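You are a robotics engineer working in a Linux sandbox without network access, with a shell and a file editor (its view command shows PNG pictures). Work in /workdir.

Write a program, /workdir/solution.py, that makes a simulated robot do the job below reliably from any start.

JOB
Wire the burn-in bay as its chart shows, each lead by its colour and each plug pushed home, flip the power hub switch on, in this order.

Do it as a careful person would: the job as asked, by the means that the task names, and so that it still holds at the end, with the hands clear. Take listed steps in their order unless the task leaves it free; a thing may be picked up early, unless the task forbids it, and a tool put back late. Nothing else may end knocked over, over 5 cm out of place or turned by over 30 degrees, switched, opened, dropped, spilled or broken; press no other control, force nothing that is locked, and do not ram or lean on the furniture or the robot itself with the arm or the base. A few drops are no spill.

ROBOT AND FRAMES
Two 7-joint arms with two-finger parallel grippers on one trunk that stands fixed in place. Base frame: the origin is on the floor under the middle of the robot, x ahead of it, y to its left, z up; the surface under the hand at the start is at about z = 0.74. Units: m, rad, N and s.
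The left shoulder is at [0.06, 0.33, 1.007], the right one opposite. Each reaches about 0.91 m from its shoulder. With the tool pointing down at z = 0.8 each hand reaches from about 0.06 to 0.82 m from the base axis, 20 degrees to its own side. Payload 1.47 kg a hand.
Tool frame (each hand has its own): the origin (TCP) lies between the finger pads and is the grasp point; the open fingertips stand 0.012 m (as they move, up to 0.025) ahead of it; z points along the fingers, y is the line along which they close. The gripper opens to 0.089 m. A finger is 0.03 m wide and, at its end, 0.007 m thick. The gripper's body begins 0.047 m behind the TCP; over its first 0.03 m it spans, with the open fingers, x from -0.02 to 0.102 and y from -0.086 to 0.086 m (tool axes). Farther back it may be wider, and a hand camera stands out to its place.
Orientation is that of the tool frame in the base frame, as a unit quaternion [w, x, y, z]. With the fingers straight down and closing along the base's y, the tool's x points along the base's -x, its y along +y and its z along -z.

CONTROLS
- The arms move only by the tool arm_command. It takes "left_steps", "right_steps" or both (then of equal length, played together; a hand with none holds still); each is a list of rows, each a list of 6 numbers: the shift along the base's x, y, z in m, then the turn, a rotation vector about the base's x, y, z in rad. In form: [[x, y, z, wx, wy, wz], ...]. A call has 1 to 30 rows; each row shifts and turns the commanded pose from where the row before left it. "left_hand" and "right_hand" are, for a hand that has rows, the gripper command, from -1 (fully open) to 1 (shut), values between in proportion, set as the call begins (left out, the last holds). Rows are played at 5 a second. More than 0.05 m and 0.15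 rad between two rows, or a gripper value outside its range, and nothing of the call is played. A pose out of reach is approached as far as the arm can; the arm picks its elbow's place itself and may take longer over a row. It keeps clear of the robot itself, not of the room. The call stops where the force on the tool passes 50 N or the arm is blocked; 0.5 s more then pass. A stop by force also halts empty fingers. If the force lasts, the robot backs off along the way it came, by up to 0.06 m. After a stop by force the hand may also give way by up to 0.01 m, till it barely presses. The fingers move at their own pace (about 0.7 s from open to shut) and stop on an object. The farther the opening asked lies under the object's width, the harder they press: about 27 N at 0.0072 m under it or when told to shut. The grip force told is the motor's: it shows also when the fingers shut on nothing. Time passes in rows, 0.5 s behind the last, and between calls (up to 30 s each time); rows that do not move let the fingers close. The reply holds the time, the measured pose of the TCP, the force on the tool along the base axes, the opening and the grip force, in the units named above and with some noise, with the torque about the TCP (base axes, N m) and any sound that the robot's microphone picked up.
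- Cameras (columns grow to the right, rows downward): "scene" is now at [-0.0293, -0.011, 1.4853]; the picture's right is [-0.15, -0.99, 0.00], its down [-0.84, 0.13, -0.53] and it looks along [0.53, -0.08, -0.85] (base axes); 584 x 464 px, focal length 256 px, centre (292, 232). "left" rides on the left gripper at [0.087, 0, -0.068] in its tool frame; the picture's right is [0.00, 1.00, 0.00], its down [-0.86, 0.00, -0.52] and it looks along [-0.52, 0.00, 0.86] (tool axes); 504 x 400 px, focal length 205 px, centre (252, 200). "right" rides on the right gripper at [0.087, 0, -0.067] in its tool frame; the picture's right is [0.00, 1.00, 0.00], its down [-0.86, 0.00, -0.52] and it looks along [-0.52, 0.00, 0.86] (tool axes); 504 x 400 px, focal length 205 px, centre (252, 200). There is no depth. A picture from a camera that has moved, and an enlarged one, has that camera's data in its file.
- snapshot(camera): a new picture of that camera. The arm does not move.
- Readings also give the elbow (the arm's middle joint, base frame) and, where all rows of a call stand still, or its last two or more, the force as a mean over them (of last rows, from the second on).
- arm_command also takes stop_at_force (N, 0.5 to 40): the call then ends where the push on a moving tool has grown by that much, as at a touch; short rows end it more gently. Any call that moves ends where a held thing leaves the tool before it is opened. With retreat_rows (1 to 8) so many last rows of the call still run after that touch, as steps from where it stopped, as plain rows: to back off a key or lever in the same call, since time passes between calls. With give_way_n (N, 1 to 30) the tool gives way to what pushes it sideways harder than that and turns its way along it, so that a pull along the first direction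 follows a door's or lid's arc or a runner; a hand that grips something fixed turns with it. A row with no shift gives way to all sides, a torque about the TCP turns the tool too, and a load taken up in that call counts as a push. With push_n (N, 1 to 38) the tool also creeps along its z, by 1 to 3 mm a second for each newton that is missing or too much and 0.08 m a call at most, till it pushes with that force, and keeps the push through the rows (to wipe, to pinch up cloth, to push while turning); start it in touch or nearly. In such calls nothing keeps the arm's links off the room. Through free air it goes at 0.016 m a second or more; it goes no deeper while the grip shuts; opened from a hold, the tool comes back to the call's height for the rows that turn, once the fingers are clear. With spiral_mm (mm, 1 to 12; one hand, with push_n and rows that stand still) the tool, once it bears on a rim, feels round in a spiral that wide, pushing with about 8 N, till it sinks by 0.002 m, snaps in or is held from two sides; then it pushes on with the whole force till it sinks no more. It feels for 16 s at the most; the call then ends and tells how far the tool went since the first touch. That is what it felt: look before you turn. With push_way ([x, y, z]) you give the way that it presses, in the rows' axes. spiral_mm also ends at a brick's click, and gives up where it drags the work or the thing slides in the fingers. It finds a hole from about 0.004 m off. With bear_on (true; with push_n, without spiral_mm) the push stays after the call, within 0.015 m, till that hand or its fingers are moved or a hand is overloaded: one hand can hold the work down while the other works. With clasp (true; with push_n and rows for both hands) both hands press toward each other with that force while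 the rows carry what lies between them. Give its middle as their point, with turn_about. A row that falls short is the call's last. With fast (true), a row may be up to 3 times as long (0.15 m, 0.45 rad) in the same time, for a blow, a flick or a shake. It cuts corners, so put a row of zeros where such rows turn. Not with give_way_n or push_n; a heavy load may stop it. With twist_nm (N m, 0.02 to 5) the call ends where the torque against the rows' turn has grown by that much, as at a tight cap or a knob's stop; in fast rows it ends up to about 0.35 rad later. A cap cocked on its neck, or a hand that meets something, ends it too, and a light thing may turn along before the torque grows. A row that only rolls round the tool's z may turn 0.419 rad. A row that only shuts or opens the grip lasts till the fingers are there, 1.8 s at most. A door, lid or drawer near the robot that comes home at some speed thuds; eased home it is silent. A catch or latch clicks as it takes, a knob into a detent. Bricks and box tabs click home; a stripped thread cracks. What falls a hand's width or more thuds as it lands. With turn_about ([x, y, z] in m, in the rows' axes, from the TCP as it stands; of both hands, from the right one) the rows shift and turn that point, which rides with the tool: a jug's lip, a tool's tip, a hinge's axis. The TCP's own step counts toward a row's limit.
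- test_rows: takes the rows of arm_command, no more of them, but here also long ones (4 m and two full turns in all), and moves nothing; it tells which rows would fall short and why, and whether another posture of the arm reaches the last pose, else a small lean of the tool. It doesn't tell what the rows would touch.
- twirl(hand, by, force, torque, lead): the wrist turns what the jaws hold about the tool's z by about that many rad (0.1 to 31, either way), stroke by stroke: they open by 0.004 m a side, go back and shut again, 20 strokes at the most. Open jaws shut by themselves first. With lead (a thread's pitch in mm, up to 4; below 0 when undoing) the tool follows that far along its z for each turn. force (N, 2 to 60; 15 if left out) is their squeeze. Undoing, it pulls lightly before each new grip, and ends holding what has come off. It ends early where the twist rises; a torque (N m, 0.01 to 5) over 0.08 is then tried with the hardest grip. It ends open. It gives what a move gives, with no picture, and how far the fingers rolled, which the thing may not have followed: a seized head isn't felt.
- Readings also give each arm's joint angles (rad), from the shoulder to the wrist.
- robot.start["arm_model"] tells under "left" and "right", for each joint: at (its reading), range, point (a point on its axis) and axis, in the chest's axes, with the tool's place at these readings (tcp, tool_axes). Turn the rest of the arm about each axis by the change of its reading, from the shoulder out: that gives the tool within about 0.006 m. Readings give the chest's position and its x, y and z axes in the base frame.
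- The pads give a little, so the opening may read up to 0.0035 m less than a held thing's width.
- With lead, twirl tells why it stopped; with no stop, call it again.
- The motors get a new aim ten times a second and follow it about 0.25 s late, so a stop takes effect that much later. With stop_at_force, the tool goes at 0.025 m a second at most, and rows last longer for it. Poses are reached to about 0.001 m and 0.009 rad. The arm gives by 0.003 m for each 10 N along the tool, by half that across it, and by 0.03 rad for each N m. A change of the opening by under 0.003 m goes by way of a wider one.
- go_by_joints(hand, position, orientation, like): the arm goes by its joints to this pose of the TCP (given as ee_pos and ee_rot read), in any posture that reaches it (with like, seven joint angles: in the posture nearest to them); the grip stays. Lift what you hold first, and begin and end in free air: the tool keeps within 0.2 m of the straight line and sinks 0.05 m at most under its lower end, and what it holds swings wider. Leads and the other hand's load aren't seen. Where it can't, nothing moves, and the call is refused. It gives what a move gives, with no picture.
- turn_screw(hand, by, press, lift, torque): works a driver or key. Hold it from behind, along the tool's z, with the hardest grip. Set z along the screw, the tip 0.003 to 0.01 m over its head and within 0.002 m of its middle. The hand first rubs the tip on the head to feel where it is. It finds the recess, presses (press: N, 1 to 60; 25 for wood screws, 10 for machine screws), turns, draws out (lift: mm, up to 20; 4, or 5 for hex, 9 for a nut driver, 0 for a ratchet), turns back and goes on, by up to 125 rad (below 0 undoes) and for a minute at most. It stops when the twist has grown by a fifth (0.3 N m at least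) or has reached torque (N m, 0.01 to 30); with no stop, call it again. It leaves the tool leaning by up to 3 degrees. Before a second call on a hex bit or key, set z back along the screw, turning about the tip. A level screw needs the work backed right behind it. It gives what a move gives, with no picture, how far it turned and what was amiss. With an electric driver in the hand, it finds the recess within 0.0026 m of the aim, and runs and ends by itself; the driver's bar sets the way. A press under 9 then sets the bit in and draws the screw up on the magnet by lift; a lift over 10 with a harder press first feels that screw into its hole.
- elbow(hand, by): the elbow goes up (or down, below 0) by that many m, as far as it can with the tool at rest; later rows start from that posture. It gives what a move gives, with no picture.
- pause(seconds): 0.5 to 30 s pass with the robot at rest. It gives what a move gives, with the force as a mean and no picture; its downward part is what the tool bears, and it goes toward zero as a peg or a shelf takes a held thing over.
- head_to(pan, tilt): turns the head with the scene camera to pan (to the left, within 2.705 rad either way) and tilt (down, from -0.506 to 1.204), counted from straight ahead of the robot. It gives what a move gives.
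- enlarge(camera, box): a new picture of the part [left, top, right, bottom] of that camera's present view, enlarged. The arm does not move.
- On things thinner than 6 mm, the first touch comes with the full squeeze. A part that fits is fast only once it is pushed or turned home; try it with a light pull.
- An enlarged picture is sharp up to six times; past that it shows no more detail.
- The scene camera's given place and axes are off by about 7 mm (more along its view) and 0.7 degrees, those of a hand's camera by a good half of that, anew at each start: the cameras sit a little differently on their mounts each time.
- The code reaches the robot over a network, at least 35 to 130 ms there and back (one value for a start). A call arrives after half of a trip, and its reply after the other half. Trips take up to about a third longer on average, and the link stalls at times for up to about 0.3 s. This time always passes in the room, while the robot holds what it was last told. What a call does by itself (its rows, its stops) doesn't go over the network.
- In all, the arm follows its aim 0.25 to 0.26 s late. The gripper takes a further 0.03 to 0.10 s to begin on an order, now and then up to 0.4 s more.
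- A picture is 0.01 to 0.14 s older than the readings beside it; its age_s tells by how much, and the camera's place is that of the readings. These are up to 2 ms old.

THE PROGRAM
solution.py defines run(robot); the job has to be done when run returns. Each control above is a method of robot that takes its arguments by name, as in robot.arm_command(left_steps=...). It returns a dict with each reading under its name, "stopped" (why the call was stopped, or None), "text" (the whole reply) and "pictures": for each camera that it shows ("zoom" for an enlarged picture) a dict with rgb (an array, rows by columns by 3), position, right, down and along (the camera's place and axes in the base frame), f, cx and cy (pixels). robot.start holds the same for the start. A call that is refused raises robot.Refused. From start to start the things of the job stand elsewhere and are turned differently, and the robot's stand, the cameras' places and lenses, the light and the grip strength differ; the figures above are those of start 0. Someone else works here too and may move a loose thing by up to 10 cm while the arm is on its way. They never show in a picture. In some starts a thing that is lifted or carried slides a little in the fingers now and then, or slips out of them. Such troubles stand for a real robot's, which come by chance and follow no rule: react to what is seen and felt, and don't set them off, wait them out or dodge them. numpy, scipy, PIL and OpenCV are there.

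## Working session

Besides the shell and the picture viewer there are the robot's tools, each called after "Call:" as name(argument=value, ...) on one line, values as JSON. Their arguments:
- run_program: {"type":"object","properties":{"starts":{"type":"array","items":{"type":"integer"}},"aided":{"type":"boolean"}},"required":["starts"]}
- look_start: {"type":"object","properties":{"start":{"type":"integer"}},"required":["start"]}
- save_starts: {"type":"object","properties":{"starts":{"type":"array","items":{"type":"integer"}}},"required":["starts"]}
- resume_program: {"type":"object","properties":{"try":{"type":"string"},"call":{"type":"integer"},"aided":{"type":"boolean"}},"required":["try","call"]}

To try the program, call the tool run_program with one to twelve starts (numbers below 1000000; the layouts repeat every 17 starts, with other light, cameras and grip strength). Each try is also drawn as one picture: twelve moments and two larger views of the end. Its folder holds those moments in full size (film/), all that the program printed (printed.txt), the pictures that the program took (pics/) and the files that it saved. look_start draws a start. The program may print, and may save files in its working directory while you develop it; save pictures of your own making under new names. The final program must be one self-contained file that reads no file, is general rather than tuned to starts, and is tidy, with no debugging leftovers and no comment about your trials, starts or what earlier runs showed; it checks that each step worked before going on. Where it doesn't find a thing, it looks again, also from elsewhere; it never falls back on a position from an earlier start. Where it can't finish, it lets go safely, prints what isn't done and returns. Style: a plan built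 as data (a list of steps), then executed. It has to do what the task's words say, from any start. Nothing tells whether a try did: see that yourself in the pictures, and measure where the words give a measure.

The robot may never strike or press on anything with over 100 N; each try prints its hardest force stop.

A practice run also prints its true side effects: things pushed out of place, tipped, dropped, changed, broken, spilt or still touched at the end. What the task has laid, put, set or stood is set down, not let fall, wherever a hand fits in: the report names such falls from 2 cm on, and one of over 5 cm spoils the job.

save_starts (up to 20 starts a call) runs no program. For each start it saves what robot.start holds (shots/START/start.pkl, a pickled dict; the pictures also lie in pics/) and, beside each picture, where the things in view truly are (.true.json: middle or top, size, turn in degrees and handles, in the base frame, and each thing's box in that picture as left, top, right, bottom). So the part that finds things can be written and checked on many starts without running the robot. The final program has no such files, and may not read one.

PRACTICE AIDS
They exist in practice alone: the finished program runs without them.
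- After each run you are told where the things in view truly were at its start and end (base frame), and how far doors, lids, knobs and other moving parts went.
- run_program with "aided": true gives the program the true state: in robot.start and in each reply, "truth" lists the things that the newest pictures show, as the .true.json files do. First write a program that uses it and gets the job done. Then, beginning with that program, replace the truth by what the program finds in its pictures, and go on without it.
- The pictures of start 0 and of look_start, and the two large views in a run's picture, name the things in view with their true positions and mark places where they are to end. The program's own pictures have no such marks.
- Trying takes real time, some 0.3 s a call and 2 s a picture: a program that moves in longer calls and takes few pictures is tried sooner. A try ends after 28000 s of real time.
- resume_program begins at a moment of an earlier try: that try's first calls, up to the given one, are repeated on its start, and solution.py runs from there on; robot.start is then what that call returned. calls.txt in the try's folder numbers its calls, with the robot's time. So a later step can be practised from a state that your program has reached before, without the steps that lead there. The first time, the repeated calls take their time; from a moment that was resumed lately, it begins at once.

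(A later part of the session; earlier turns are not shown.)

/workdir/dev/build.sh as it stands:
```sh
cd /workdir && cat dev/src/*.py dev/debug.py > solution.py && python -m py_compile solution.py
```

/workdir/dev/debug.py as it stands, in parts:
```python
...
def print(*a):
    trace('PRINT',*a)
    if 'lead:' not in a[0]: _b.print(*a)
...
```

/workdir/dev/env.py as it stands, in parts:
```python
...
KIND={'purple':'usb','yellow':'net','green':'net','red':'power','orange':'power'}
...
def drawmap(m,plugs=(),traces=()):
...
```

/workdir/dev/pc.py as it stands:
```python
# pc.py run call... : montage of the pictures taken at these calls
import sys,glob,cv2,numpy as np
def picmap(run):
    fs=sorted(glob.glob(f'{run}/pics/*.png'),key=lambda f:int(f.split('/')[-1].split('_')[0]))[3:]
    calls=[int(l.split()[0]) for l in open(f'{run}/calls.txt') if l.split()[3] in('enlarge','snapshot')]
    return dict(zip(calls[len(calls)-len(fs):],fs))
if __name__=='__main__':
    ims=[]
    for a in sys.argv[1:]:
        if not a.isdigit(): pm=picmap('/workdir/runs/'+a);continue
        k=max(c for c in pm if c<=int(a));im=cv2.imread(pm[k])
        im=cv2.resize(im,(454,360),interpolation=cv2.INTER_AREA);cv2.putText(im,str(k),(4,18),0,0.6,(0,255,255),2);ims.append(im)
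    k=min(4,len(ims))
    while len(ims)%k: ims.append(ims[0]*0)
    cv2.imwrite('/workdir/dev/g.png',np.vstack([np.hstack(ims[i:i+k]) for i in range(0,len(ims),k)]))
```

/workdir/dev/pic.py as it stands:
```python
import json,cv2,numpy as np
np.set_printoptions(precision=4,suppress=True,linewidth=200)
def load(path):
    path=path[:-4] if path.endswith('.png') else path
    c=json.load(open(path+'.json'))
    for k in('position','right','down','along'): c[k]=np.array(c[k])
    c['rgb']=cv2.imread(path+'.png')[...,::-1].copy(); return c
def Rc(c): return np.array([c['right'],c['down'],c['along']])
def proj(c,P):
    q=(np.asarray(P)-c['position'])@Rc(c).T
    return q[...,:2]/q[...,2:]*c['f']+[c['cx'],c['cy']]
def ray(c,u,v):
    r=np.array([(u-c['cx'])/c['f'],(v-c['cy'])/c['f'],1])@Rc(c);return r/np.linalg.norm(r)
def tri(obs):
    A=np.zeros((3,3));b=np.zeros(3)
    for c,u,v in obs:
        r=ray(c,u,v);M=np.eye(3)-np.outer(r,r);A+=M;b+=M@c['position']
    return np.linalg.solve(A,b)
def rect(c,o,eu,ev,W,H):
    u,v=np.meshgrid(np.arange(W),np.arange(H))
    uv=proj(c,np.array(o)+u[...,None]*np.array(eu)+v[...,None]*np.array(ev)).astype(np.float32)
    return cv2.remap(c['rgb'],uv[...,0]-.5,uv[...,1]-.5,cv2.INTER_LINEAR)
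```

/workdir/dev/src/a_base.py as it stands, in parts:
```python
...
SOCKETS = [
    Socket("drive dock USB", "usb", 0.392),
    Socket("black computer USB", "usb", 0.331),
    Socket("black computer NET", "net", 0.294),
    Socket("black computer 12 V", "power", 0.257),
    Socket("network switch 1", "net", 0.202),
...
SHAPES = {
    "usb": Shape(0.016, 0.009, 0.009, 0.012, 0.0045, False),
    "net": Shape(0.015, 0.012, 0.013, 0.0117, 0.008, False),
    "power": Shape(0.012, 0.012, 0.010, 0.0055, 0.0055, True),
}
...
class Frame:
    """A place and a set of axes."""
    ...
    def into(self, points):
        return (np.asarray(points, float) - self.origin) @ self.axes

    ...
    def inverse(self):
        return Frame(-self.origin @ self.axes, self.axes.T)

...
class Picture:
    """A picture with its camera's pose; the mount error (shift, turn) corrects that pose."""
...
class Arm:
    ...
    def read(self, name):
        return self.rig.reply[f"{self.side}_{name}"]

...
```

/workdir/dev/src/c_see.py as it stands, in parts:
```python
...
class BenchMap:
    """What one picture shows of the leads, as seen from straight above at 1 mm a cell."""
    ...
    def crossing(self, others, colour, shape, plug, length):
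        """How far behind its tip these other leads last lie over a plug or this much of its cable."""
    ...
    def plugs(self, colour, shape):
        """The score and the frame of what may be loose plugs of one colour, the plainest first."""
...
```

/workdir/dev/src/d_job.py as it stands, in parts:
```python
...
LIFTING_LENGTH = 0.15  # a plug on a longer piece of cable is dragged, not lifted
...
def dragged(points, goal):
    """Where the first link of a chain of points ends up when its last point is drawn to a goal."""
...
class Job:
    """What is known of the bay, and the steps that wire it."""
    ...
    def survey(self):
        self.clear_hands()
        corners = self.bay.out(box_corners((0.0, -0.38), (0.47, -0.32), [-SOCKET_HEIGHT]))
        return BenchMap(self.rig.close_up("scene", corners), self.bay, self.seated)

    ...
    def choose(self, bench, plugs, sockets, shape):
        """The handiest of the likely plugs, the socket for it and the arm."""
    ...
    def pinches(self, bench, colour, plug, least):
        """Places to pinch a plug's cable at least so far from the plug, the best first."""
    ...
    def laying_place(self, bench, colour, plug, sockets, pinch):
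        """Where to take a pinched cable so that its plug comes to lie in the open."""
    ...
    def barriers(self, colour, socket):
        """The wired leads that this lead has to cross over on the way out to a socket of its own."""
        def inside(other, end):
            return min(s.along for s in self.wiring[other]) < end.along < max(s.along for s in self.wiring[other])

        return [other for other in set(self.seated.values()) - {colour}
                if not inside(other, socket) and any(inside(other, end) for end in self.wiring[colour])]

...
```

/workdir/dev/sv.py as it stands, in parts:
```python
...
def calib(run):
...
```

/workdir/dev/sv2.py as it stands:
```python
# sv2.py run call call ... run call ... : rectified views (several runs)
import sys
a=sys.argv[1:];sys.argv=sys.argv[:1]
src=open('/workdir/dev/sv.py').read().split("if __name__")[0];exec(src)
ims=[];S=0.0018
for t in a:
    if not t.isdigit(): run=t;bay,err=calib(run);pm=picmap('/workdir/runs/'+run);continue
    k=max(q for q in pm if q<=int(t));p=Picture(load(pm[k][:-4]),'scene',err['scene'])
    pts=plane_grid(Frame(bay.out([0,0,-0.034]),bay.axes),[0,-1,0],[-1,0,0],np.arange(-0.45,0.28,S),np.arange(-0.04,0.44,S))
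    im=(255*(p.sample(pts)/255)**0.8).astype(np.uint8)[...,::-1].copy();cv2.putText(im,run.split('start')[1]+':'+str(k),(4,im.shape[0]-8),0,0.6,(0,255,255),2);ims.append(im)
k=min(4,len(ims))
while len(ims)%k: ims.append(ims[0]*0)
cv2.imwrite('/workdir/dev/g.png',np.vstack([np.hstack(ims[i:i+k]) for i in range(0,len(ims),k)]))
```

```bash
cd /workdir && cat dev/src/d_job.py
```

```text
# --------------------------------------------------------------------------------- the job

HEAD_POSES = ((-0.15, 0.95), (0.25, 0.9), (-0.5, 0.9), (0.0, 0.65), (0.7, 0.8), (-0.9, 0.8))
# Views of the sockets for a hand camera: the hand's yaw and forward tilt, the view's heading.
CALIBRATION_VIEWS = ((2.5, 0.2, -0.45), (1.2, 0.45, -0.2), (-1.2, 0.45, 0.2), (-2.5, 0.2, 0.45))
CALIBRATION_SPOT = {"left": 0.2, "right": 0.03}

# Heights of the TCP over the bench.
TRAVEL_HEIGHT, LOOK_HEIGHT, CARRY_HEIGHT = 0.19, 0.12, 0.070
GRIP_HEIGHT, PINCH_HEIGHT = FINGER_REACH + 0.0015, FINGER_REACH + 0.0005
OVER_CABLE_HEIGHT = FINGER_REACH + CABLE + 0.0003
STAND_OFF = 0.11  # a carried plug is turned and lined up this far from the sockets
SNAG_FORCE = 5.0  # less than it takes to pull a seated plug out
TRIES = 12

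LIFTING_LENGTH = 0.15  # a plug on a longer piece of cable is dragged, not lifted

# A hold on a cable: the length and the points from the plug to there, the hand's frame, the arm.
Pinch = namedtuple("Pinch", "length points frame arm")


def shifted(frame, forward, left=0.0):
    return frame @ Frame([forward, left, 0], np.eye(3))


def gripper_points(opening):
    """Points on the outside of the fingers and under the gripper's body, in the hand's frame."""
    profile = ((-FINGER_REACH, FINGER_THICKNESS), (-0.010, 0.013), (0.012, 0.021), (0.030, 0.033), (0.038, 0.038))
    fingers = [(x, side * (opening / 2 + share * outward), z) for z, outward in profile
               for x in np.linspace(-1, 1, 5) * FINGER_WIDTH / 2 for side in (-1, 1) for share in (0, 0.5, 1)]
    return np.r_[fingers, box_corners(np.linspace(-0.02, 0.102, 11), np.linspace(-0.08, 0.08, 11), [0.047])]


def dragged(points, goal):
    """Where the first link of a chain of points ends up when its last point is drawn to a goal."""
    links, chain = np.linalg.norm(np.diff(points, axis=0), axis=1), points.copy()
    for chain[-1] in np.linspace(points[-1], goal, 8):
        for index in reversed(range(len(links))):
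            link = chain[index] - chain[index + 1]
            chain[index] = chain[index + 1] + link * min(1.0, links[index] / (np.linalg.norm(link) + 1e-9))
    return Frame(chain[0], turn(np.arctan2(*(chain[0] - chain[1])[1::-1])))


class Job:
    """What is known of the bay, and the steps that wire it."""

    def __init__(self, robot):
        self.rig = Rig(robot)
        self.arms = list(self.rig.arms.values())
        self.bay, self.bench, self.sightings, self.wiring = None, (BENCH_GUESS, 0.01), [], {}
        self.head_pose, self.seated, self.setbacks, self.lifts = HEAD_POSES[0], {}, [], 0

    @property
    def level(self):
        return self.bay.origin[2] - SOCKET_HEIGHT

    def over(self, place, height):
        return np.array([place[0], place[1], self.level + height])

    def clear_hands(self):
        for arm in self.arms:
            if self.bay:
                arm.rise(self.level + TRAVEL_HEIGHT)
            arm.park()

    def aim_head(self, pose):
        self.rig.call("head_to", pan=pose[0], tilt=pose[1])
        return self.rig.snapshot("scene")

    def hover(self, arm, place, yaw, opening):
        """Brings the upright hand to rest over a place."""
        for other in self.arms:
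            if other is not arm:
                other.park()
        arm.rise(self.level + TRAVEL_HEIGHT)
        if not (arm.travel(self.over(place, TRAVEL_HEIGHT), [yaw, 0, 0], [self.over(place, GRIP_HEIGHT)])
                and arm.move(self.over(place, LOOK_HEIGHT), gap=opening, rest=3)):
            raise Trouble("the hand did not get there")

    def survey(self):
        self.clear_hands()
        corners = self.bay.out(box_corners((0.0, -0.38), (0.47, -0.32), [-SOCKET_HEIGHT]))
        return BenchMap(self.rig.close_up("scene", corners), self.bay, self.seated)

    def look_down(self, arm, frame, xs, ys):
        picture = self.rig.close_up(arm.side, frame.out(box_corners(xs, ys, [0])))
        return BenchMap(picture, self.bay, self.seated)

    # ------------------------------------------------------------------ finding one's way

    def sight(self, picture, bay, depth_range):
        """Adds the sockets that a picture shows to the calibration. False if too few fit."""
        depths = np.arange(-depth_range, depth_range + 0.001, 0.006)
        found = find_sockets(picture, match_socket_row(picture, bay, depths, 0.03, 0.04)[1], 0.003)
        if len(found) < (9 if picture.camera == "scene" else 4):
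            return False
        bay, errors, misses = adjust(self.sightings + [(picture, found)], bay, self.rig.errors, self.bench)
        if max(misses) > 0.0012:
            return False
        self.sightings.append((picture, found))
        self.bay, self.rig.errors = bay, errors
        return True

    def find_bay(self):
        self.clear_hands()
        for pose in HEAD_POSES:
            for guess in bay_guesses(self.aim_head(pose)):
                row = self.rig.close_up("scene", guess.out([[0, 0.44, 0], [0, -0.22, 0]]))
                if self.sight(row, guess, 0.0):
                    self.head_pose = pose
                    return
        raise Trouble("no row of sockets is in sight")

    def read_wiring(self):
        poses = [self.head_pose] + list(HEAD_POSES)
        for pose in poses:
            view = self.aim_head(pose)
            for pixels in blobs(picture_blue(view), 60):
                middle = view.on_level(pixels.mean(0), self.level + 0.18)
                if self.bay.into(middle)[0] > 0.05:
                    around = middle + self.bay.axes[:, 1] * [[0.25], [-0.27]]
                    self.wiring = dict(read_chart(self.rig.close_up("scene", around)) or ())
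                    if self.wiring:
                        self.aim_head(self.head_pose)
                        return
        raise Trouble("the chart cannot be read")

    def calibrate(self, side):
        """Finds how a hand's camera sits, from views of the sockets with the hand turned."""
        arm, good = self.rig.arms[side], set()
        arm.move(gap=0.0)
        for (along, distance), view in product(((0.0, 0.23), (-0.06, 0.26), (0.05, 0.21)), CALIBRATION_VIEWS):
            yaw, tilt, look = view
            target = self.bay.out([0, CALIBRATION_SPOT[side] + along, 0])
            ahead = (self.bay.yaw + arm.bearing(target)) / 2
            axes = turn(ahead, -tilt) @ turn(yaw)
            place = target - turn(ahead + look, 0.85)[:, 0] * distance - axes @ self.rig.mounts[side].origin
            place[2] = max(place[2], self.level + 0.15)
            if view not in good and arm.travel(place, angles_of(axes)) and arm.move(rest=3):
                picture = self.rig.close_up(side, target + self.bay.axes[:, 1] * [[0.15], [-0.15]])
                if self.sight(picture, self.bay, 0.012 if good else 0.036):
                    good.add(view)
        self.clear_hands()
        if len(good) < 3:
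            raise Trouble(f"the {side} camera does not see the sockets")

    def feel_bench(self):
        """Touches a bare spot of the bench, which fixes its height and that of the sockets."""
        arm, bench = self.rig.arms["left"], self.survey()
        spots = [shifted(self.bay, x, y) for x, y in product((-0.12, -0.18, -0.24, -0.3), np.arange(0.1, 0.42, 0.03))]
        for spot in sorted(spots, key=lambda spot: bench.area(bench.any, spot, (-0.04, 0.04), (-0.03, 0.03)))[:6]:
            if arm.reaches(spot.origin, spot.yaw):
                self.hover(arm, spot.origin, spot.yaw, 0.012)
                arm.move(self.over(spot.origin, FINGER_REACH + 0.016))
                touched = not arm.move(self.over(spot.origin, FINGER_REACH - 0.006), step=0.001, stop_at_force=3)
                level = arm.hand.origin[2] - FINGER_REACH
                trace("level", touched, level, self.level, arm.read("wrist_force"))
                arm.rise(self.level + LOOK_HEIGHT)
                if touched and abs(level - self.level) < 0.003:
                    self.bench = (level, 0.0001)
                    self.bay, self.rig.errors, _ = adjust(self.sightings, self.bay, self.rig.errors, self.bench)
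                    return
        raise Trouble("the bench is not where the cameras see it")

    # ---------------------------------------------------------------------- choosing a plug

    def fits(self, grip, opening):
        """Whether the hand can come down on this frame without touching anything fixed."""
        hand = Frame(self.over(grip.origin, GRIP_HEIGHT), turn(grip.yaw))
        x, y, z = self.bay.into(hand.out(gripper_points(opening))).T
        solids = [BOARD, DEVICES, KNOB, SIDE_WALL] + [seated_solid(socket) for socket in self.seated]
        return not any(np.any((x > xs[0] - 0.003) & (x < xs[1] + 0.003) & (y > ys[0] - 0.003)
                              & (y < ys[1] + 0.003) & (z < zs[1] + 0.003)) for xs, ys, zs in solids)

    def can_fetch(self, arm, plug, socket, opening):
        grip = shifted(plug, -GRIP_BACK)
        return (arm.reaches(grip.origin, grip.yaw) and self.fits(grip, opening)
                and arm.reaches(self.bay.out([-GRIP_BACK, socket.along, 0]), self.bay.yaw))

    def setbacks_at(self, place):
        return sum(np.linalg.norm((place - other)[:2]) < 0.015 for other in self.setbacks)

    def find_plugs(self, colour, shape):
        """Surveys the bench with the head camera, else with a hand camera from several places."""
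        bench = self.survey()
        posts = [(arm, self.bay.out([x, y, 0])) for x in (-0.16, -0.3)
                 for arm, ys in zip(self.arms, ((0.36, 0.18), (0.0, -0.16))) for y in ys]
        while True:
            plugs = [found for found in bench.plugs(colour, shape) if self.setbacks_at(found[1].origin) < 6]
            if plugs or not posts:
                return bench, plugs
            arm, place = posts.pop(0)
            self.clear_hands()
            if arm.travel(self.over(place, TRAVEL_HEIGHT), [arm.bearing(place) + 2.6 * arm.sign, 0, 0]):
                arm.move(gap=MAX_GAP, rest=3)
                bench = BenchMap(self.rig.snapshot(arm.side), self.bay, self.seated)

    def forward_pull(self, plug, socket):
        """How far a plug goes its own way to a socket; that much, its twin is dragged along."""
        return plug.into(self.bay.out(socket_place(socket)))[0]

    def choose(self, bench, plugs, sockets, shape):
        """The handiest of the likely plugs, the socket for it and the arm."""
        likeliest = [plug for _, plug in plugs[:len(sockets)]]

        def cost(choice):
            (score, plug), socket, arm = choice
            twins = [other for other in likeliest if other is not plug]
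            on_left = sum(plug.into(twin.origin)[1] for twin in twins) < 0
            crossed = on_left != (socket.along == max(s.along for s in sockets))
            grip = shifted(plug, -GRIP_BACK)
            return (3.0 * (not self.can_fetch(arm, plug, socket, shape.width + 0.006))
                    + 3.5 * (plug not in likeliest) - 5 * min(score, 1.1) + self.setbacks_at(plug.origin)
                    + 0.4 * crossed + 12 * len(twins) * (self.forward_pull(plug, socket)
                                                         - min(self.forward_pull(plug, s) for s in sockets))
                    + bench.under_fingers(grip, shape.width + 0.008, shape.width + 0.012) / 400
                    + np.linalg.norm(self.bay.out(socket_place(socket)) - arm.shoulder))

        (_, plug), socket, arm = min(product(plugs, sockets, self.arms), key=cost)
        return plug, socket, arm

    def look_closely(self, arm, colour, shape, plug):
        """Measures a plug from over it, following it if it has been moved."""
        for _ in range(3):
            self.hover(arm, plug.out([-GRIP_BACK, 0, 0]), plug.yaw, shape.width + 0.012)
            bench = self.look_down(arm, plug, (-0.11, 0.05), (-0.06, 0.06))
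            likely = [seen for score, seen in bench.plugs(colour, shape) if score > 0.95]
            for seen in sorted(likely, key=lambda seen: np.linalg.norm(seen.origin - plug.origin)):
                seen, filled = fit_plug(bench.picture, colour, shape, seen, (0.004, 0.004, 0.0005, 0.15, 0.01))
                if filled > 0.85:
                    break
            else:
                self.setbacks += [plug.origin] * 2
                raise Trouble("no plug lies where one seemed to")
            settled = np.linalg.norm(seen.origin - plug.origin) < 0.02 and abs(wrap(seen.yaw - plug.yaw)) < 0.5
            plug = seen
            if settled or not arm.reaches(plug.origin, plug.yaw):
                break
        return bench, plug

    def plan_grip(self, bench, shape, plug):
        """The opening and the height for taking a plug, with the least under the fingers."""
        grip = shifted(plug, -GRIP_BACK)
        options = [(bench.under_fingers(grip, shape.width, opening) - 1000 * opening, opening)
                   for opening in shape.width + np.array([0.011, 0.006]) if self.fits(grip, opening)]
        if not options:
            return None
        opening = min(options)[1]
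        beside = sum(bench.under_fingers(grip, shape.width, gap) for gap in (shape.width, opening))
        return opening, OVER_CABLE_HEIGHT if beside > 10 else GRIP_HEIGHT

    # ---------------------------------------------------------------------- handling a plug

    def land(self, arm, frame, opening, height):
        """Comes down on a frame with the fingers open."""
        yaw = arm.angles[0] + wrap(frame.yaw - arm.angles[0])
        arm.move(self.over(frame.origin, LOOK_HEIGHT - 0.03), [yaw, 0, 0], gap=opening, rest=1)
        arm.spare_wall([(self.over(frame.origin, height), arm.angles)])
        if arm.move(self.over(frame.origin, height + 0.008), step=0.006, stop_at_force=6):
            arm.move(self.over(frame.origin, height), step=0.002, stop_at_force=5)
        if arm.hand.origin[2] > self.level + height + 0.0045:
            raise Trouble("the fingers came down on something")

    def lift_off(self, arm):
        """Takes the open fingers up, and shakes off a cable that hangs on them."""
        for _ in range(3):
            start = arm.place
            if arm.rise(self.level + LOOK_HEIGHT, step=0.01, stop_at_force=SNAG_FORCE - 1):
                return
            arm.move(start, step=0.01, stop_at_force=SNAG_FORCE)
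            arm.move(gap=arm.gap + 0.008, rest=3)

    def put_down(self, arm):
        """Lowers whatever the fingers hold onto the bench and lets go of it."""
        if arm.gap > 0.001 and arm.read("finger_force") > 8:
            arm.move(self.over(arm.place, min(GRIP_HEIGHT, arm.place[2] - self.level)), step=0.004, stop_at_force=4)
            arm.move(gap=arm.gap + 0.008, rest=3)
        self.lift_off(arm)

    def in_fingers(self, arm, colour, shape, guess, spreads):
        """Measures a plug that lies between the fingers."""
        picture = self.rig.close_up(arm.side, guess.out(box_corners((-0.04, 0.02), (-0.02, 0.02), [0])))
        fingers = [arm.hand.out(box_corners((-FINGER_WIDTH / 2, FINGER_WIDTH / 2),
< truncated lines 286-328 >
..."
        way = self.bay.axes[:, 0]
        for spiral, pitch in ((4, 0.0), (8, -angles_of(held.axes)[1])):
            angles = [self.bay.yaw, pitch, 0]
            home = self.bay.out([shape.tip, socket.along, 0]) - turn(*angles) @ held.out([shape.tip, 0, 0])
            if not arm.move(home - way * (shape.tip + 0.006), angles, step=0.01, rest=1, stop_at_force=8):
                arm.shift(-way * 0.003)
            arm.move(home + way * 0.005, step=0.002, stop_at_force=6)
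            trace("touch", (arm.hand.origin - home) * 1000, arm.read("elbow"))
            snapped = self.snaps_in(arm, spiral)
            trace("pushed", (arm.hand.origin - home) * 1000, snapped)
            if not snapped and (home - arm.hand.origin) @ way < shape.tip / 2:
                arm.move(gap=shape.width + 0.004, rest=3)
                arm.move(gap=0.0, rest=4)
                snapped = self.snaps_in(arm, 2)
                trace("again", (arm.hand.origin - home) * 1000, snapped)
            if snapped:
                return
            arm.shift(-way * (shape.tip + 0.005), step=0.003)
        arm.move(self.bay.out([-STAND_OFF, socket.along, -held.origin[2]]), [self.bay.yaw, 0, 0])
        raise Trouble("the plug did not snap in")

    def release(self, arm, shape):
        arm.move(gap=shape.width + 0.009, rest=3)
        arm.shift(-0.002 * self.bay.axes[:, 0])
        self.lift_off(arm)

    def fetch(self, arm, colour, shape, plug, socket, grip):
        """Picks a plug up and seats it."""
        held = self.grasp(arm, shape, plug, *grip)
        self.carry(arm, socket, -held.origin[2])
        seen = self.in_fingers(arm, colour, shape, arm.hand @ held, (0.002, 0.0005, 0.002, 0.01, 0.1))
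        self.push_home(arm, shape, arm.hand.inverse() @ seen, socket)
        self.seated[socket] = colour
        self.release(arm, shape)

    # -------------------------------------------------------------- freeing a plug by its cable

    def pinches(self, bench, colour, plug, least):
        """Places to pinch a plug's cable at least so far from the plug, the best first."""
        points, found = bench.trace(colour, plug), []
        for index in range(4, min(len(points) - 3, 75)):
            way = points[index - 3] - points[index + 3]
            grip = Frame(points[index], turn(np.arctan2(way[1], way[0])))
            length = TRACE_STEP * index + BOOT + BODY
            chain = np.r_[[self.over(plug.origin, CABLE / 2)], points[index % 8:index + 1:8]]
            doubt = (bench.under_fingers(grip, 0.009, 0.016) / 400 + length
                     + 0.05 * self.setbacks_at(grip.origin)
                     + 0.2 * (1 - bench.values(bench.masks[colour], points[index - 3:index + 4]).mean()))
            for arm, flip in product(self.arms, (0, np.pi)):
                hand = grip @ Frame(np.zeros(3), turn(flip))
                if length > least and arm.reaches(hand.origin, hand.yaw) and self.fits(hand, 0.016):
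                    found.append((doubt + 0.01 * abs(arm.wrist(hand.origin, hand.yaw))
                                  + 0.1 * np.linalg.norm(hand.origin - arm.shoulder),
                                  Pinch(length, chain, hand, arm)))
        return [pinch for _, pinch in sorted(found, key=lambda option: option[0])]

    def laying_place(self, bench, colour, plug, sockets, pinch):
        """Where to take a pinched cable so that its plug comes to lie in the open."""
        arm, start, lifted = pinch.arm, pinch.frame, pinch.length < LIFTING_LENGTH
        others, options = cv2.blur(bench.others(colour), (41, 41)), []
        anchors = [socket for socket, seated in self.seated.items() if seated == colour]
        yaw = arm.bearing(start.origin) + arm.wrist(start.origin, start.yaw)
        for x, y, swing in product(np.arange(-0.28, -0.07, 0.02), np.arange(-0.22, 0.45, 0.03),
                                   np.arange(-3, 4) * np.pi / 8 if lifted else [0.0]):
            goal = Frame(self.over(self.bay.out([x, y, 0]), CABLE / 2), turn(yaw + swing))
            if arm.reaches(goal.origin, goal.yaw) and abs(yaw + swing - arm.bearing(goal.origin)) < np.pi:
                end = goal @ start.inverse() @ plug if lifted else dragged(pinch.points, goal.origin)
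                depth, along, _ = self.bay.into(end.out([-BODY / 2, 0, 0]))
                reach = max([np.hypot(x, y - anchor.along) for anchor in anchors], default=0.0)
                cost = (np.linalg.norm(goal.origin - start.origin) + 0.1 * abs(swing)
                        + 5 * bench.values(others, end.out([[-BODY / 2, 0, 0]]))[0]
                        + 5 * max(0.0, reach + pinch.length - self.cable_length(colour))
                        + 3 * max(0.0, abs(depth + 0.19) - 0.07) + 3 * max(0.0, abs(along - 0.12) - 0.29)
                        + 0.03 * abs(wrap(end.yaw - self.bay.yaw)) + 0.1 * self.setbacks_at(end.origin))
                options.append((cost, goal, end))
        best = [(cost + 0.3 * (not any(self.can_fetch(other, end, socket, 0.04)
                                       for other in self.arms for socket in sockets)), goal)
                for cost, goal, end in sorted(options, key=lambda option: option[0])[:60] if self.fits(goal, 0.02)]
        return min(best, key=lambda option: option[0])[1] if best else None

    def pinch_cable(self, colour, pinch):
        arm, grip = pinch.arm, pinch.frame
        self.setbacks.append(grip.origin)
        self.hover(arm, grip.origin, grip.yaw, 0.016)
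        close, offsets = self.look_down(arm, grip, (-0.04, 0.04), (-0.05, 0.05)), np.arange(-0.012, 0.0121, 0.0005)
        areas = np.array([close.area(close.masks[colour], grip, (-0.008, 0.008), (y - 0.003, y + 0.003))
                          for y in offsets]) - 500 * np.abs(offsets)
        grip = shifted(grip, 0, offsets[np.argmax(areas)])
        if areas.max() < 25 or not self.fits(grip, 0.014):
            raise Trouble("the cable is not where it was")
        self.land(arm, grip, 0.014, PINCH_HEIGHT)
        arm.move(gap=0.0, rest=4)
        trace("pinch", arm.gap, arm.hand.origin, areas.max(), offsets[np.argmax(areas)])
        if not 0.001 < arm.gap < CABLE + 0.0015:
            raise Trouble("the fingers do not hold the cable alone")

    def tow(self, bench, colour, plug, sockets, least):
        """Takes a plug into the open by its cable: lifted clear and laid down trailing, or dragged."""
        for pinch in self.pinches(bench, colour, plug, least)[:8]:
            goal = self.laying_place(bench, colour, plug, sockets, pinch)
            if goal:
                break
        else:
            raise Trouble("the cable offers no hold")
        arm, start = pinch.arm, pinch.frame
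        trace("tow", pinch.length, self.bay.into(start.origin), np.degrees(start.yaw), arm.side, self.bay.into(goal.origin), np.degrees(goal.yaw))
        self.pinch_cable(colour, pinch)
        lift, toward = 0.9 * pinch.length, start.into(plug.origin) * [1, 1, 0]
        if pinch.length >= LIFTING_LENGTH:
            lift, toward = 0.05, np.zeros(3)
        angles = arm.angles + [wrap(goal.yaw - start.yaw), 0, 0]
        route = [(self.over(arm.place, PINCH_HEIGHT + lift), arm.angles)]
        route += [(self.over(goal.out(ahead * toward), PINCH_HEIGHT + share * lift), angles)
                  for ahead, share in ((0.5, 1.0), (0.15, 0.55))]
        onward = [(self.over(goal.origin, height), angles) for height in (GRIP_HEIGHT + 0.002, TRAVEL_HEIGHT)]
        if arm.follow(route, onward, step=0.01, stop_at_force=SNAG_FORCE):
            arm.move(*onward[0], step=0.006, stop_at_force=SNAG_FORCE)

    # ------------------------------------------------------------------------ wiring a lead

    def cable_length(self, colour):
        first, second = self.wiring[colour]
        return abs(first.along - second.along) + LEAD_SLACK

    def barriers(self, colour, socket):
        """The wired leads that this lead has to cross over on the way out to a socket of its own."""
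        def inside(other, end):
            return min(s.along for s in self.wiring[other]) < end.along < max(s.along for s in self.wiring[other])

        return [other for other in set(self.seated.values()) - {colour}
                if not inside(other, socket) and any(inside(other, end) for end in self.wiring[colour])]

    def plug_in(self, colour, sockets, bench, plugs):
        """Seats one more plug of a lead, or else makes one easier to get at."""
        shape = SHAPES[sockets[0].kind]
        plug, socket, arm = self.choose(bench, plugs, sockets, shape)
        setbacks = self.setbacks_at(plug.origin)
        self.setbacks.append(plug.origin)
        trace(colour, len(plugs), self.bay.into(plug.origin), np.degrees(plug.yaw), socket.name, arm.side, setbacks)
        if setbacks % 3 != 2 and self.can_fetch(arm, plug, socket, shape.width):
            close, seen = self.look_closely(arm, colour, shape, plug)
            grip = self.plan_grip(close, shape, seen)
            crossed = max(close.crossing(set(HUES) - {colour}, colour, shape, seen, 0.0),
                          close.crossing(self.barriers(colour, socket), colour, shape, seen, 0.07))
            trace("seen", seen.origin, np.degrees(seen.yaw), grip and np.array(grip), crossed)
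            if crossed and self.lifts < 3:
                self.lifts += 1
                return self.tow(bench, colour, plug, sockets, crossed + 0.02)
            if grip and self.can_fetch(arm, seen, socket, grip[0]):
                return self.fetch(arm, colour, shape, seen, socket, grip)
        return self.tow(bench, colour, plug, sockets, 0.0)

    def wire(self, colour):
        self.setbacks, self.lifts = [], 0
        for _ in range(TRIES):
            empty = [socket for socket in self.wiring[colour] if socket not in self.seated]
            bench, plugs = self.find_plugs(colour, SHAPES[empty[0].kind]) if empty else (None, [])
            if not plugs:
                return
            try:
                self.plug_in(colour, empty, bench, plugs)
            except Trouble as trouble:
                print(f"{colour} lead: {trouble}")
            for arm in self.arms:
                self.put_down(arm)

    def stick_out(self, socket):
        """How far a plug is short of home in a socket; None if it is not in it."""
        home = self.bay @ Frame(socket_place(socket), np.eye(3))
        picture = self.rig.close_up("scene", home.out(box_corners((-0.05, 0.01), (-0.03, 0.03), [0])))
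        seen, filled = fit_plug(picture, self.seated[socket], SHAPES[socket.kind], home,
                                (0.004, 0.001, 0.0002, 0.03, 0.02))
        trace("check", socket.name, home.into(seen.origin) * 1000, filled)
        return -home.into(seen.origin)[0] if filled > 0.6 else None

    def press_in(self, socket, short):
        """Takes hold of a plug that has come partly out and pushes it home again."""
        shape, way = SHAPES[socket.kind], self.bay.axes[:, 0]
        grip = self.bay.out([-GRIP_BACK - short, socket.along, GRIP_HEIGHT - shape.height / 2])
        arm = min(self.arms, key=lambda arm: np.linalg.norm(grip - arm.shoulder))
        self.hover(arm, grip, self.bay.yaw, shape.width + 0.009)
        if arm.move(grip, step=0.004, stop_at_force=4):
            arm.move(gap=0.0, rest=4)
            arm.shift(way * (short + 0.008), step=0.001, stop_at_force=18)
        self.release(arm, shape)
        self.clear_hands()

    def check_wiring(self):
        """Looks at every plug, and puts right those that are not home."""
        pressed = set()
        for repairs_left in (3, 2, 1, 0):
            self.clear_hands()
            gaps = {socket: self.stick_out(socket) for socket in self.seated}
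            self.seated = {socket: self.seated[socket] for socket, gap in gaps.items() if gap is not None}
            loose = [socket for socket in self.seated if gaps[socket] > (0.002 if socket in pressed else 0.0012)]
            faulty = [colour for colour, ends in self.wiring.items()
                      if any(socket in loose or socket not in self.seated for socket in ends)]
            if not faulty:
                return
            if repairs_left:
                for socket in loose:
                    self.press_in(socket, gaps[socket])
                    pressed.add(socket)
                for colour in faulty:
                    self.wire(colour)
        raise Trouble(f"not every plug is home ({', '.join(faulty)})")

    # --------------------------------------------------------------------------- the switch

    def knob_shift(self):
        """How far the red knob stands from OFF toward ON."""
        knob = Frame(self.bay.out(KNOB_OFF), self.bay.axes)
        picture = self.rig.close_up("scene", knob.out(box_corners((-0.03, 0.03), (-0.05, 0.04), [0])))
        ys = np.arange(-0.035, 0.02, 0.0005)
        red = picture.sample(plane_grid(knob, [0, 1, 0], [1, 0, 0], ys, np.arange(-0.015, 0.015, 0.0005)),
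                             Colours(picture).lead("red")).sum(0)
        trace("knob", red.sum(), -red @ ys / red.sum())
        if red.sum() < 200:
            raise Trouble("the knob is not in sight")
        return -red @ ys / red.sum()

    def switch_on(self):
        arm, shift = self.rig.arms["right"], self.knob_shift()
        for force in (8, 15, 25):
            beside = KNOB_OFF + [0, (KNOB_THICKNESS + FINGER_WIDTH) / 2, FINGER_REACH - 0.004]
            start = self.bay.out(beside + [0, 0.008 - shift, 0])
            self.hover(arm, start, self.bay.yaw - np.pi / 2, 0.0)
            if arm.move(start, step=0.004, stop_at_force=5):
                arm.move(self.bay.out(beside - [0, KNOB_TRAVEL + 0.003, 0]), step=0.002, stop_at_force=force)
                trace("switch", self.bay.into(arm.hand.origin) - beside, self.rig.sounds[-2:], arm.read("wrist_force"))
                arm.shift(self.bay.axes[:, 1] * 0.005)
            self.clear_hands()
            shift = self.knob_shift()
            if shift > KNOB_TRAVEL - 0.003:
                return
        raise Trouble("the knob does not go to ON")


Step = namedtuple("Step", "name action arguments")
PLAN = [
    Step("find the bay", Job.find_bay, ()),
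    Step("read the chart", Job.read_wiring, ()),
    *[Step(f"calibrate the {side} camera", Job.calibrate, (side,)) for side in ("right", "left")],
    Step("feel the bench's height", Job.feel_bench, ()),
    *[Step(f"wire the {colour} lead", Job.wire, (colour,)) for colour in HUES],
    Step("check that every plug is home", Job.check_wiring, ()),
    Step("switch the power hub on", Job.switch_on, ()),
]


def run(robot):
    job = Job(robot)
    for index, step in enumerate(PLAN):
        try:
            step.action(job, *step.arguments)
        except Trouble as trouble:
            print(f"Stopped: {trouble}. Not done: {'; '.join(s.name for s in PLAN[index:])}.")
            break
    else:
        print("The bay is wired and the power hub is on.")
    job.clear_hands()
```

```bash
cd /workdir && sed -n 280,332p dev/src/d_job.py; cat dev/log.sh; cat dev/t_plan.py; cat dev/env.py; cat dev/sv.py
```

```text
        self.lift_off(arm)

    def in_fingers(self, arm, colour, shape, guess, spreads):
        """Measures a plug that lies between the fingers."""
        picture = self.rig.close_up(arm.side, guess.out(box_corners((-0.04, 0.02), (-0.02, 0.02), [0])))
        fingers = [arm.hand.out(box_corners((-FINGER_WIDTH / 2, FINGER_WIDTH / 2),
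                                            (side * (arm.gap / 2 - 0.0007), side * 0.03), (-FINGER_REACH, 0.01)))
                   for side in (-1, 1)]
        seen, filled = fit_plug(picture, colour, shape, guess, spreads, fingers)
        change = guess.inverse() @ seen
        trace("hold", change.origin * 1000, np.degrees(angles_of(change.axes)), filled)
        if filled < 0.75:
            raise Trouble("the plug is not between the fingers")
        return seen

    def grasp(self, arm, shape, plug, opening, height):
        """Closes the fingers on a plug; returns its frame in the hand."""
        self.land(arm, shifted(plug, -GRIP_BACK), opening, height)
        arm.move(gap=0.0, rest=4)
        if arm.gap > shape.width + 0.0017 and height < OVER_CABLE_HEIGHT:
            arm.move(gap=opening + 0.006, rest=2)
            arm.move(self.over(arm.place, OVER_CABLE_HEIGHT), rest=1)
            arm.move(gap=0.0, rest=4)
        held = Frame(arm.hand.into(plug.origin) * [1, 0, 1], np.eye(3))
        trace("grasped", arm.gap, held.origin * 1000)
        if abs(arm.gap - shape.width) > 0.0017:
            raise Trouble("the fingers do not hold the plug squarely")
        return held

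    def carry(self, arm, socket, height):
        """Takes the held plug low over the bench to a place in front of its socket."""
        lifted, square = self.over(arm.place, CARRY_HEIGHT), np.array([self.bay.yaw, 0, 0])
        out = self.bay.out(np.minimum(self.bay.into(lifted), [-STAND_OFF, np.inf, np.inf]))
        ready, home = self.bay.out([[-STAND_OFF, socket.along, height], [-GRIP_BACK, socket.along, height]])
        route = [(lifted, arm.angles), (out, arm.angles), ((out + ready) / 2, (arm.angles + square) / 2),
                 (ready, square)]
        onward = [(home, square), (self.over(home, TRAVEL_HEIGHT), square)]
        if not arm.follow(route, onward, step=0.01, stop_at_force=SNAG_FORCE):
            raise Trouble("the plug was held back or lost on the way")
        arm.move(rest=2)

    def snaps_in(self, arm, spiral):
        """Pushes the held plug toward the devices, feeling round for its socket."""
        heard = len(self.rig.sounds)
        arm.move(rest=4, push_n=18, push_way=floats(self.bay.axes[:, 0]), spiral_mm=spiral)
        return any("snap" in sound for sound in self.rig.sounds[heard:])

    def push_home(self, arm, shape, held, socket):
        """Feels the held plug into its socket and pushes until it snaps in."""
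        way = self.bay.axes[:, 0]
        for spiral, pitch in ((4, 0.0), (8, -angles_of(held.axes)[1])):
            angles = [self.bay.yaw, pitch, 0]
            home = self.bay.out([shape.tip, socket.along, 0]) - turn(*angles) @ held.out([shape.tip, 0, 0])
# log.sh RUN [grep -v pattern]
f=$(ls runs/$1/trace.txt runs/$1/*/trace.txt 2>/dev/null | head -1)
grep -v "${2:-ZZZ}" $f | sed -e 's/stopped in row \([0-9]*\) ([a-z]* hand): /r\1 /; s/; the commanded pose is now the measured one//; s/the force on the tool changed by as much as was asked.*/force/; s/  */ /g; s/np.float64//; s/array//; s/\[ /[/g; s/^\[\([0-9]*\) [0-9]*s\]/\1/; s/\(\.[0-9]\)[0-9][0-9][0-9] \([a-z]\)/\1 \2/g' | cut -c1-150
# offline: plan a re-lay on a survey.  t_plan.py run call colour wired...
exec(open('/workdir/dev/env.py').read())
from pc import picmap
from sv import calib
trace=lambda *a:print(*a)
class R:
    start=pickle.load(open('/workdir/shots/0/start.pkl','rb'))
W={'purple':(0,1),'yellow':(2,4),'green':(6,12),'red':(3,8),'orange':(10,13)}
ims=[]
for spec in sys.argv[1:]:
    run,c,col,wired,ideal=spec.split(',');job=Job(R());job.bay,err=calib(run);pm=picmap('/workdir/runs/'+run)
    job.wiring={k:[SOCKETS[i] for i in v] for k,v in W.items()}
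    job.seated={s:k for k in W if k[0] in wired for s in job.wiring[k]}
    for ch in wired:
        if ch.isdigit(): job.seated[job.wiring[col][int(ch)]]=col
    k=max(q for q in pm if q<=int(c));b=BenchMap(Picture(load(pm[k][:-4]),'scene',err['scene']),job.bay,job.seated)
    socks=[s for s in job.wiring[col] if s not in job.seated];sh=SHAPES[KIND[col]];ps=b.plugs(col,sh)
    plug,sock,arm=job.choose(b,ps,socks,sh);both=[plug]+[t for _,t in ps if t is not plug][:len(socks)-1]
    print(spec,job.bay.into(plug.origin),sock.name,arm.side,'meets',b.meets(col,job.rivals(col)),job.rivals(col));t0=time.time()
    for pinch in job.pinches(b,col,plug,float(ideal) or job.cable_length(col)/2+BODY+BOOT)[:12]:
        carried=[p for p in both if p is plug or pinch.length>0.12];goal=job.laying_place(b,col,carried,socks,pinch)
        if goal: break
    print(pinch.length,pinch.arm.side,time.time()-t0);T=goal@pinch.frame.inverse()
    ims.append(drawmap(b,[pinch.frame@Frame([0.014,0,0],np.eye(3)),goal@Frame([0.014,0,0],np.eye(3))]+[T@p for p in carried],[T.out(b.trace(col,plug))])[:440,:,::-1])
while len(ims)%2: ims.append(ims[0]*0)
cv2.imwrite('/workdir/dev/g.png',np.vstack([np.hstack(ims[i:i+2]) for i in range(0,len(ims),2)]))
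import sys,glob,time,json,pickle;sys.path.insert(0,'/workdir/dev')
from pic import load
exec(''.join(open(f).read() for f in sorted(glob.glob('/workdir/dev/src/*.py'))))
np.set_printoptions(precision=4,suppress=True,linewidth=200)
KIND={'purple':'usb','yellow':'net','green':'net','red':'power','orange':'power'}
COL={'purple':(160,60,255),'yellow':(255,230,0),'green':(0,220,60),'red':(255,0,0),'orange':(255,140,0)}
def drawmap(m,plugs=(),traces=()):
    im=np.zeros(m.any.shape+(3,),np.float32)+40
    for c in HUES: im+=m.masks[c][...,None]*np.array(COL[c])*0.8
    im=np.clip(im,0,255).astype(np.uint8)
    px=lambda p:tuple(int(round(v)) for v in m.frame.into(p)[:2]/m.CELL)
    for f in plugs: cv2.arrowedLine(im,px(f.out([-BODY,0,0])),px(f.out([0.015,0,0])),(255,255,255),1,tipLength=0.2)
    for t in traces:
        for p in t[::2]: cv2.circle(im,px(p),1,(0,255,255),-1)
    return np.ascontiguousarray(im.transpose(1,0,2)[::-1,::-1])
def drawfit(pic,fr,shape):
    im=(255*(pic.rgb/255)**0.7).astype(np.uint8)
    for part in plug_parts(shape):
        cv2.polylines(im,[cv2.convexHull(np.round(pic.project(fr.out(part))*16).astype(np.int32))],True,(0,255,255),1,cv2.LINE_AA,4)
    return im
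def logtext(run):
    fs=glob.glob(f'/workdir/runs/{run}/trace.txt')+glob.glob(f'/workdir/runs/{run}/*/trace.txt')+[f'/workdir/runs/{run}/printed.txt']
    return open(fs[0]).read()
# sv.py run [lo hi]: top-down rectified montage of scene surveys (call numbers lo..hi)
import sys,re
exec(open('/workdir/dev/env.py').read())
from pc import picmap
def calib(run):
    err={};bay=None
    for l in logtext(run).splitlines():
        m=re.match(r'.* sight (\w+) .*\[(.*)\] \[(.*)\]',l)
        if m: err[m[1]]=np.array(m[3].split(),float)/1000;bay=Frame(np.array(m[2].split(),float)/1000,np.eye(3))
        m=re.match(r'.* calib (\w+) \[(.*)\]',l)
        if m: err[m[1]]=np.array(m[2].split(),float)/1000
        m=re.match(r'.* bay \[(.*)\]',l)
        if m: v=np.array(m[1].split(),float)/1000;bay=Frame(v[:3],turn(v[3]))
    return bay,err
if __name__=='__main__':
    run=sys.argv[1];bay,err=calib(run);pm=picmap('/workdir/runs/'+run)
    log=logtext(run)
    calls=[int(m) for m in re.findall(r'\[(\d+) \d+s\] (?:purple|yellow|green|red|orange) ',log)]
    if len(sys.argv)==4 and int(sys.argv[3])-int(sys.argv[2])>0 and 'x' not in sys.argv: calls=[c for c in calls if int(sys.argv[2])<=c<=int(sys.argv[3])]
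    elif len(sys.argv)>2: calls=[int(a) for a in sys.argv[2:] if a.isdigit()]
    ims=[];S=0.00135
    for c in calls[:16]:
        k=max(q for q in pm if q<=c);p=Picture(load(pm[k][:-4]),'scene',err['scene'])
        pts=plane_grid(Frame(bay.out([0,0,-0.034]),bay.axes),[0,-1,0],[-1,0,0],np.arange(-0.45,0.28,S),np.arange(-0.04,0.37,S))
        im=(255*(p.sample(pts)/255)**0.8).astype(np.uint8)[...,::-1].copy();cv2.putText(im,str(k),(4,im.shape[0]-8),0,0.6,(0,255,255),2);ims.append(im)
    k=min(3,len(ims))
    while len(ims)%k: ims.append(ims[0]*0)
    cv2.imwrite('/workdir/dev/g.png',np.vstack([np.hstack(ims[i:i+k]) for i in range(0,len(ims),k)]))
```

```bash
cd /workdir && cat > dev/t_plan.py <<'E'
# offline: plan a tow on a survey.  t_plan.py run,call,colour,wired,least ...
exec(open('/workdir/dev/env.py').read())
from pc import picmap
from sv import calib
trace=lambda *a:print(*a)
class R:
    start=pickle.load(open('/workdir/shots/0/start.pkl','rb'))
W={'purple':(0,1),'yellow':(2,4),'green':(6,12),'red':(3,8),'orange':(10,13)}
ims=[]
for spec in sys.argv[1:]:
    run,c,col,wired,least=spec.split(',');job=Job(R());job.bay,err=calib(run);pm=picmap('/workdir/runs/'+run)
    job.wiring={k:[SOCKETS[i] for i in v] for k,v in W.items()}
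    job.seated={s:k for k in W if k[0] in wired for s in job.wiring[k]}
    for ch in wired:
        if ch.isdigit(): job.seated[job.wiring[col][int(ch)]]=col
    k=max(q for q in pm if q<=int(c));b=BenchMap(Picture(load(pm[k][:-4]),'scene',err['scene']),job.bay,job.seated)
    socks=[s for s in job.wiring[col] if s not in job.seated];sh=SHAPES[KIND[col]];ps=b.plugs(col,sh)
    plug,sock,arm=job.choose(b,ps,socks,sh)
    print(spec,job.bay.into(plug.origin),sock.name,arm.side,'barriers',job.barriers(col,sock),b.crossing(job.barriers(col,sock),col,sh,plug,0.07));t0=time.time()
    for pinch in job.pinches(b,col,plug,float(least))[:8]:
        goal=job.laying_place(b,col,plug,socks,pinch)
        if goal: break
    print(pinch.length,pinch.arm.side,time.time()-t0);T=goal@pinch.frame.inverse()
    end=T@plug if pinch.length<LIFTING_LENGTH else dragged(pinch.points,goal.origin)
    ims.append(drawmap(b,[pinch.frame@Frame([0.014,0,0],np.eye(3)),goal@Frame([0.014,0,0],np.eye(3)),end],[b.trace(col,plug)])[:440,:,::-1])
while len(ims)%2: ims.append(ims[0]*0)
cv2.imwrite('/workdir/dev/g.png',np.vstack([np.hstack(ims[i:i+2]) for i in range(0,len(ims),2)]))
E
sh dev/log.sh 010_start9 "touch\| check \| true \| hold \|grasped\|calib\|pushed.*True\|seen.* 0.0$\|knob\|click\|level\|bay " | head -60
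```

```text
45 stop 3 r17 force
49 purple 2 [-0.06 0.252 -0.033] -69.9 drive dock USB left 0
52 seen [0.584 0.022 0.744] -69.7437 [0.027 0.027] False False
70 purple 1 [-0.11 0.262 -0.033] -59.9 black computer USB left 0
73 seen [0.533 0.031 0.744] -62.8839 [0.027 0.027] False False
91 yellow 2 [-0.226 0.105 -0.032] -84.9 black computer NET left 0
94 seen [0.417 -0.124 0.746] -85.7825 [0.026 0.027] False False
112 yellow 1 [-0.267 0.117 -0.032] -94.9 network switch 1 right 0
115 seen [0.375 -0.114 0.746] -99.2677 [0.026 0.027] False False
133 green 3 [-0.064 0.177 -0.032] 75.0 white computer NET right 0
136 seen [0.578 -0.054 0.746] 77.4881 [0.026 0.027] False False
154 green 2 [-0.036 0.138 -0.032] 80.0 network switch 3 right 0
154 ends [-0.144 0.109 -0.032]
154 lay 0.07 [-0.046 0.065 -0.036] 86.7 right [-0.1 0.05 -0.036] 131.7618
160 stop 5 r4 force
160 PRINT green lead: the fingers came down on something
164 green 2 [-0.036 0.139 -0.032] 80.0 network switch 3 right 1
164 ends [-0.158 0.094 -0.032]
164 lay 0.086 [-0.047 0.05 -0.036] 90.5 right [-0.08 0.05 -0.036] 158.0821
170 stop 5 r5 force
170 PRINT green lead: the fingers came down on something
174 green 2 [-0.109 -0.153 -0.032] -164.9 network switch 3 right 0
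177 PRINT green lead: no plug lies where one seemed to
180 green 2 [-0.036 0.139 -0.032] 80.0 network switch 3 right 2
180 ends [-0.147 0.102 -0.032]
180 lay 0.102 [-0.046 0.034 -0.036] 93.9 right [-0.08 0.02 -0.036] 138.9242
186 stop 5 r4 force
186 PRINT green lead: the fingers came down on something
190 green 2 [-0.036 0.139 -0.032] 80.0 network switch 3 right 3
190 ends [-0.144 0.139 -0.032]
190 lay 0.07 [-0.046 0.066 -0.036] 86.7 right [-0.1 0.08 -0.036] 131.7622
196 stop 5 r4 force
196 PRINT green lead: the fingers came down on something
200 green 3 [-0.036 0.138 -0.032] 80.0 network switch 3 right 4
200 ends [-0.147 0.102 -0.032]
200 lay 0.102 [-0.046 0.033 -0.036] 92.9 right [-0.08 0.02 -0.036] 137.9694
206 stop 5 r5 force
206 PRINT green lead: the fingers came down on something
210 green 2 [-0.109 -0.153 -0.032] -164.9 network switch 3 right 3
213 PRINT green lead: no plug lies where one seemed to
216 green 1 [-0.035 0.14 -0.032] 80.0 network switch 3 right 5
216 ends [-0.143 0.14 -0.032]
216 lay 0.07 [-0.046 0.067 -0.036] 85.8 right [-0.1 0.08 -0.036] 130.8086
222 stop 5 r5 force
222 PRINT green lead: the fingers came down on something
233 green 2 [-0.111 -0.177 -0.032] -169.9 network switch 3 right 0
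237 PRINT green lead: no plug lies where one seemed to
247 green 2 [-0.037 -0.171 -0.032] 5.0 network switch 3 right 0
251 PRINT green lead: no plug lies where one seemed to
261 green 2 [-0.111 -0.175 -0.032] -179.9 network switch 3 right 3
261 PRINT green lead: the cable offers no hold
263 red 2 [-0.225 0.168 -0.032] -104.9 black computer 12 V left 0
263 ends [-0.217 0.187 -0.032] [-0.31 0.229 -0.032]
263 lay 0.262 [-0.208 0.421 -0.036] -19.9 left [-0.2 0.44 -0.036] -19.9503
270 pinch 0.003 [0.438 0.194 0.766] 62.9051 0.003
272 at [-0.207 0.423 0.224] [0.0393, 0.336, 1.305] 
274 at [-0.23 0.336 0.223] [0.0534, 0.3242, 1.3018] 
276 at [-0.21 0.407 0.118] [0.0752, 0.3222, 1.3029] 
278 at [-0.201 0.442 -0. ] [0.1471, 0.2989, 1.2882] 
284 red 4 [-0.336 0.252 -0.032] -119.9 black computer 12 V left 0
```

```bash
cd /workdir && python dev/t_plan.py 010_start9,154,green,py1,0 010_start9,133,green,py,0 010_start9,263,red,py1,0.09 010_start9,49,purple,,0 && sh dev/build.sh
```

```text
010_start9,154,green,py1,0 [-0.0356  0.1378 -0.032 ] network switch 3 right barriers [] 0.0Traceback (most recent call last):
  File "/workdir/dev/t_plan.py", line 23, in <module>
    print(pinch.length,pinch.arm.side,time.time()-t0);T=goal@pinch.frame.inverse()
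          ^^^^^
NameError: name 'pinch' is not defined. Did you mean: 'Pinch'?
```

View /workdir/dev/g.png

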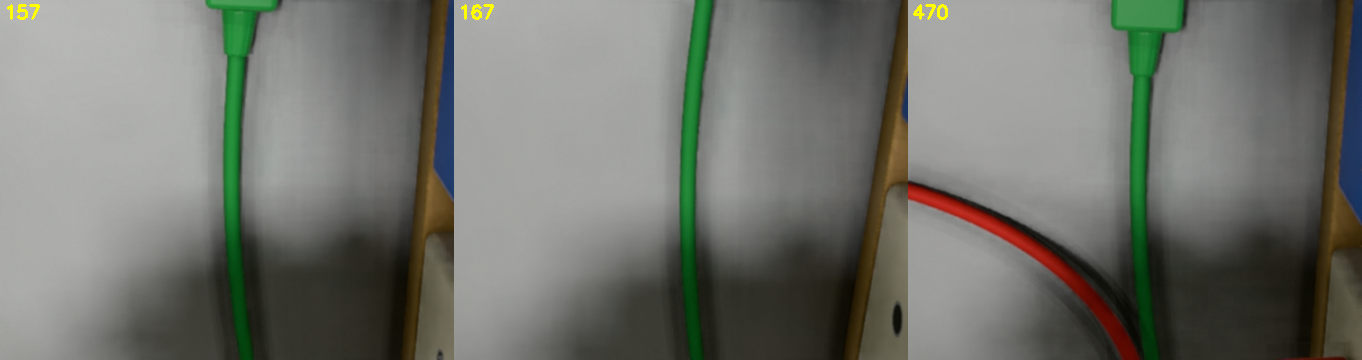

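```bash
cd /workdir && python dev/sv2.py 010_start9 133 154 263 && cat dev/lay.py
```

```text
exec(open('/workdir/dev/env.py').read())
ims=[];S=0.0019
for s in range(17):
    st=pickle.load(open(f'/workdir/shots/{s}/start.pkl','rb'))
    f=glob.glob(f'/workdir/shots/{s}/pics/*scene.true.json')[0];t=json.load(open(f))
    t=t if isinstance(t,list) else t.get('things',t)
    sw=[o for o in t if 'switch' in o['name']]
    p=Picture(st['pictures']['scene'],'scene')
    g=list(bay_guesses(p))
    c=np.array(sw[0].get('centre',sw[0].get('middle'))) if sw else None
    bay=Frame(c-[0.052,0.008,0.035],np.eye(3)) if sw else g[0]
    xs,ys=np.arange(-0.04,0.37,S),np.arange(-0.52,0.34,S)
    pts=plane_grid(Frame(bay.out([0,0,-0.034]),bay.axes),[0,-1,0],[-1,0,0],ys,xs)
    im=(255*(p.sample(pts)/255)**0.8).astype(np.uint8)[...,::-1].copy()
    for a,b,r,col in ((.392,.331,.17,(255,0,160)),(.294,.202,.21,(0,200,200)),(.257,.038,.25,(0,0,200)),(.13,-.134,.25,(0,140,0)),(-.038,-.171,.21,(0,120,255))):
        u=np.linspace(-1,1,41);y=(a+b)/2+(a-b)/2*u;x=r*(1-np.abs(u)**2.6)
        for q in np.c_[(-y-ys[0])/S,(x-xs[0])/S].astype(int): cv2.circle(im,tuple(map(int,q)),0,col,-1)
    cv2.putText(im,f'{s} {bay.origin[0]:.3f} {bay.origin[1]:.2f}',(4,im.shape[0]-8),0,0.5,(0,255,255),2);ims.append(im)
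k=4
while len(ims)%k: ims.append(ims[0]*0)
cv2.imwrite('/workdir/dev/g.png',np.vstack([np.hstack(ims[i:i+k]) for i in range(0,len(ims),k)]))
```

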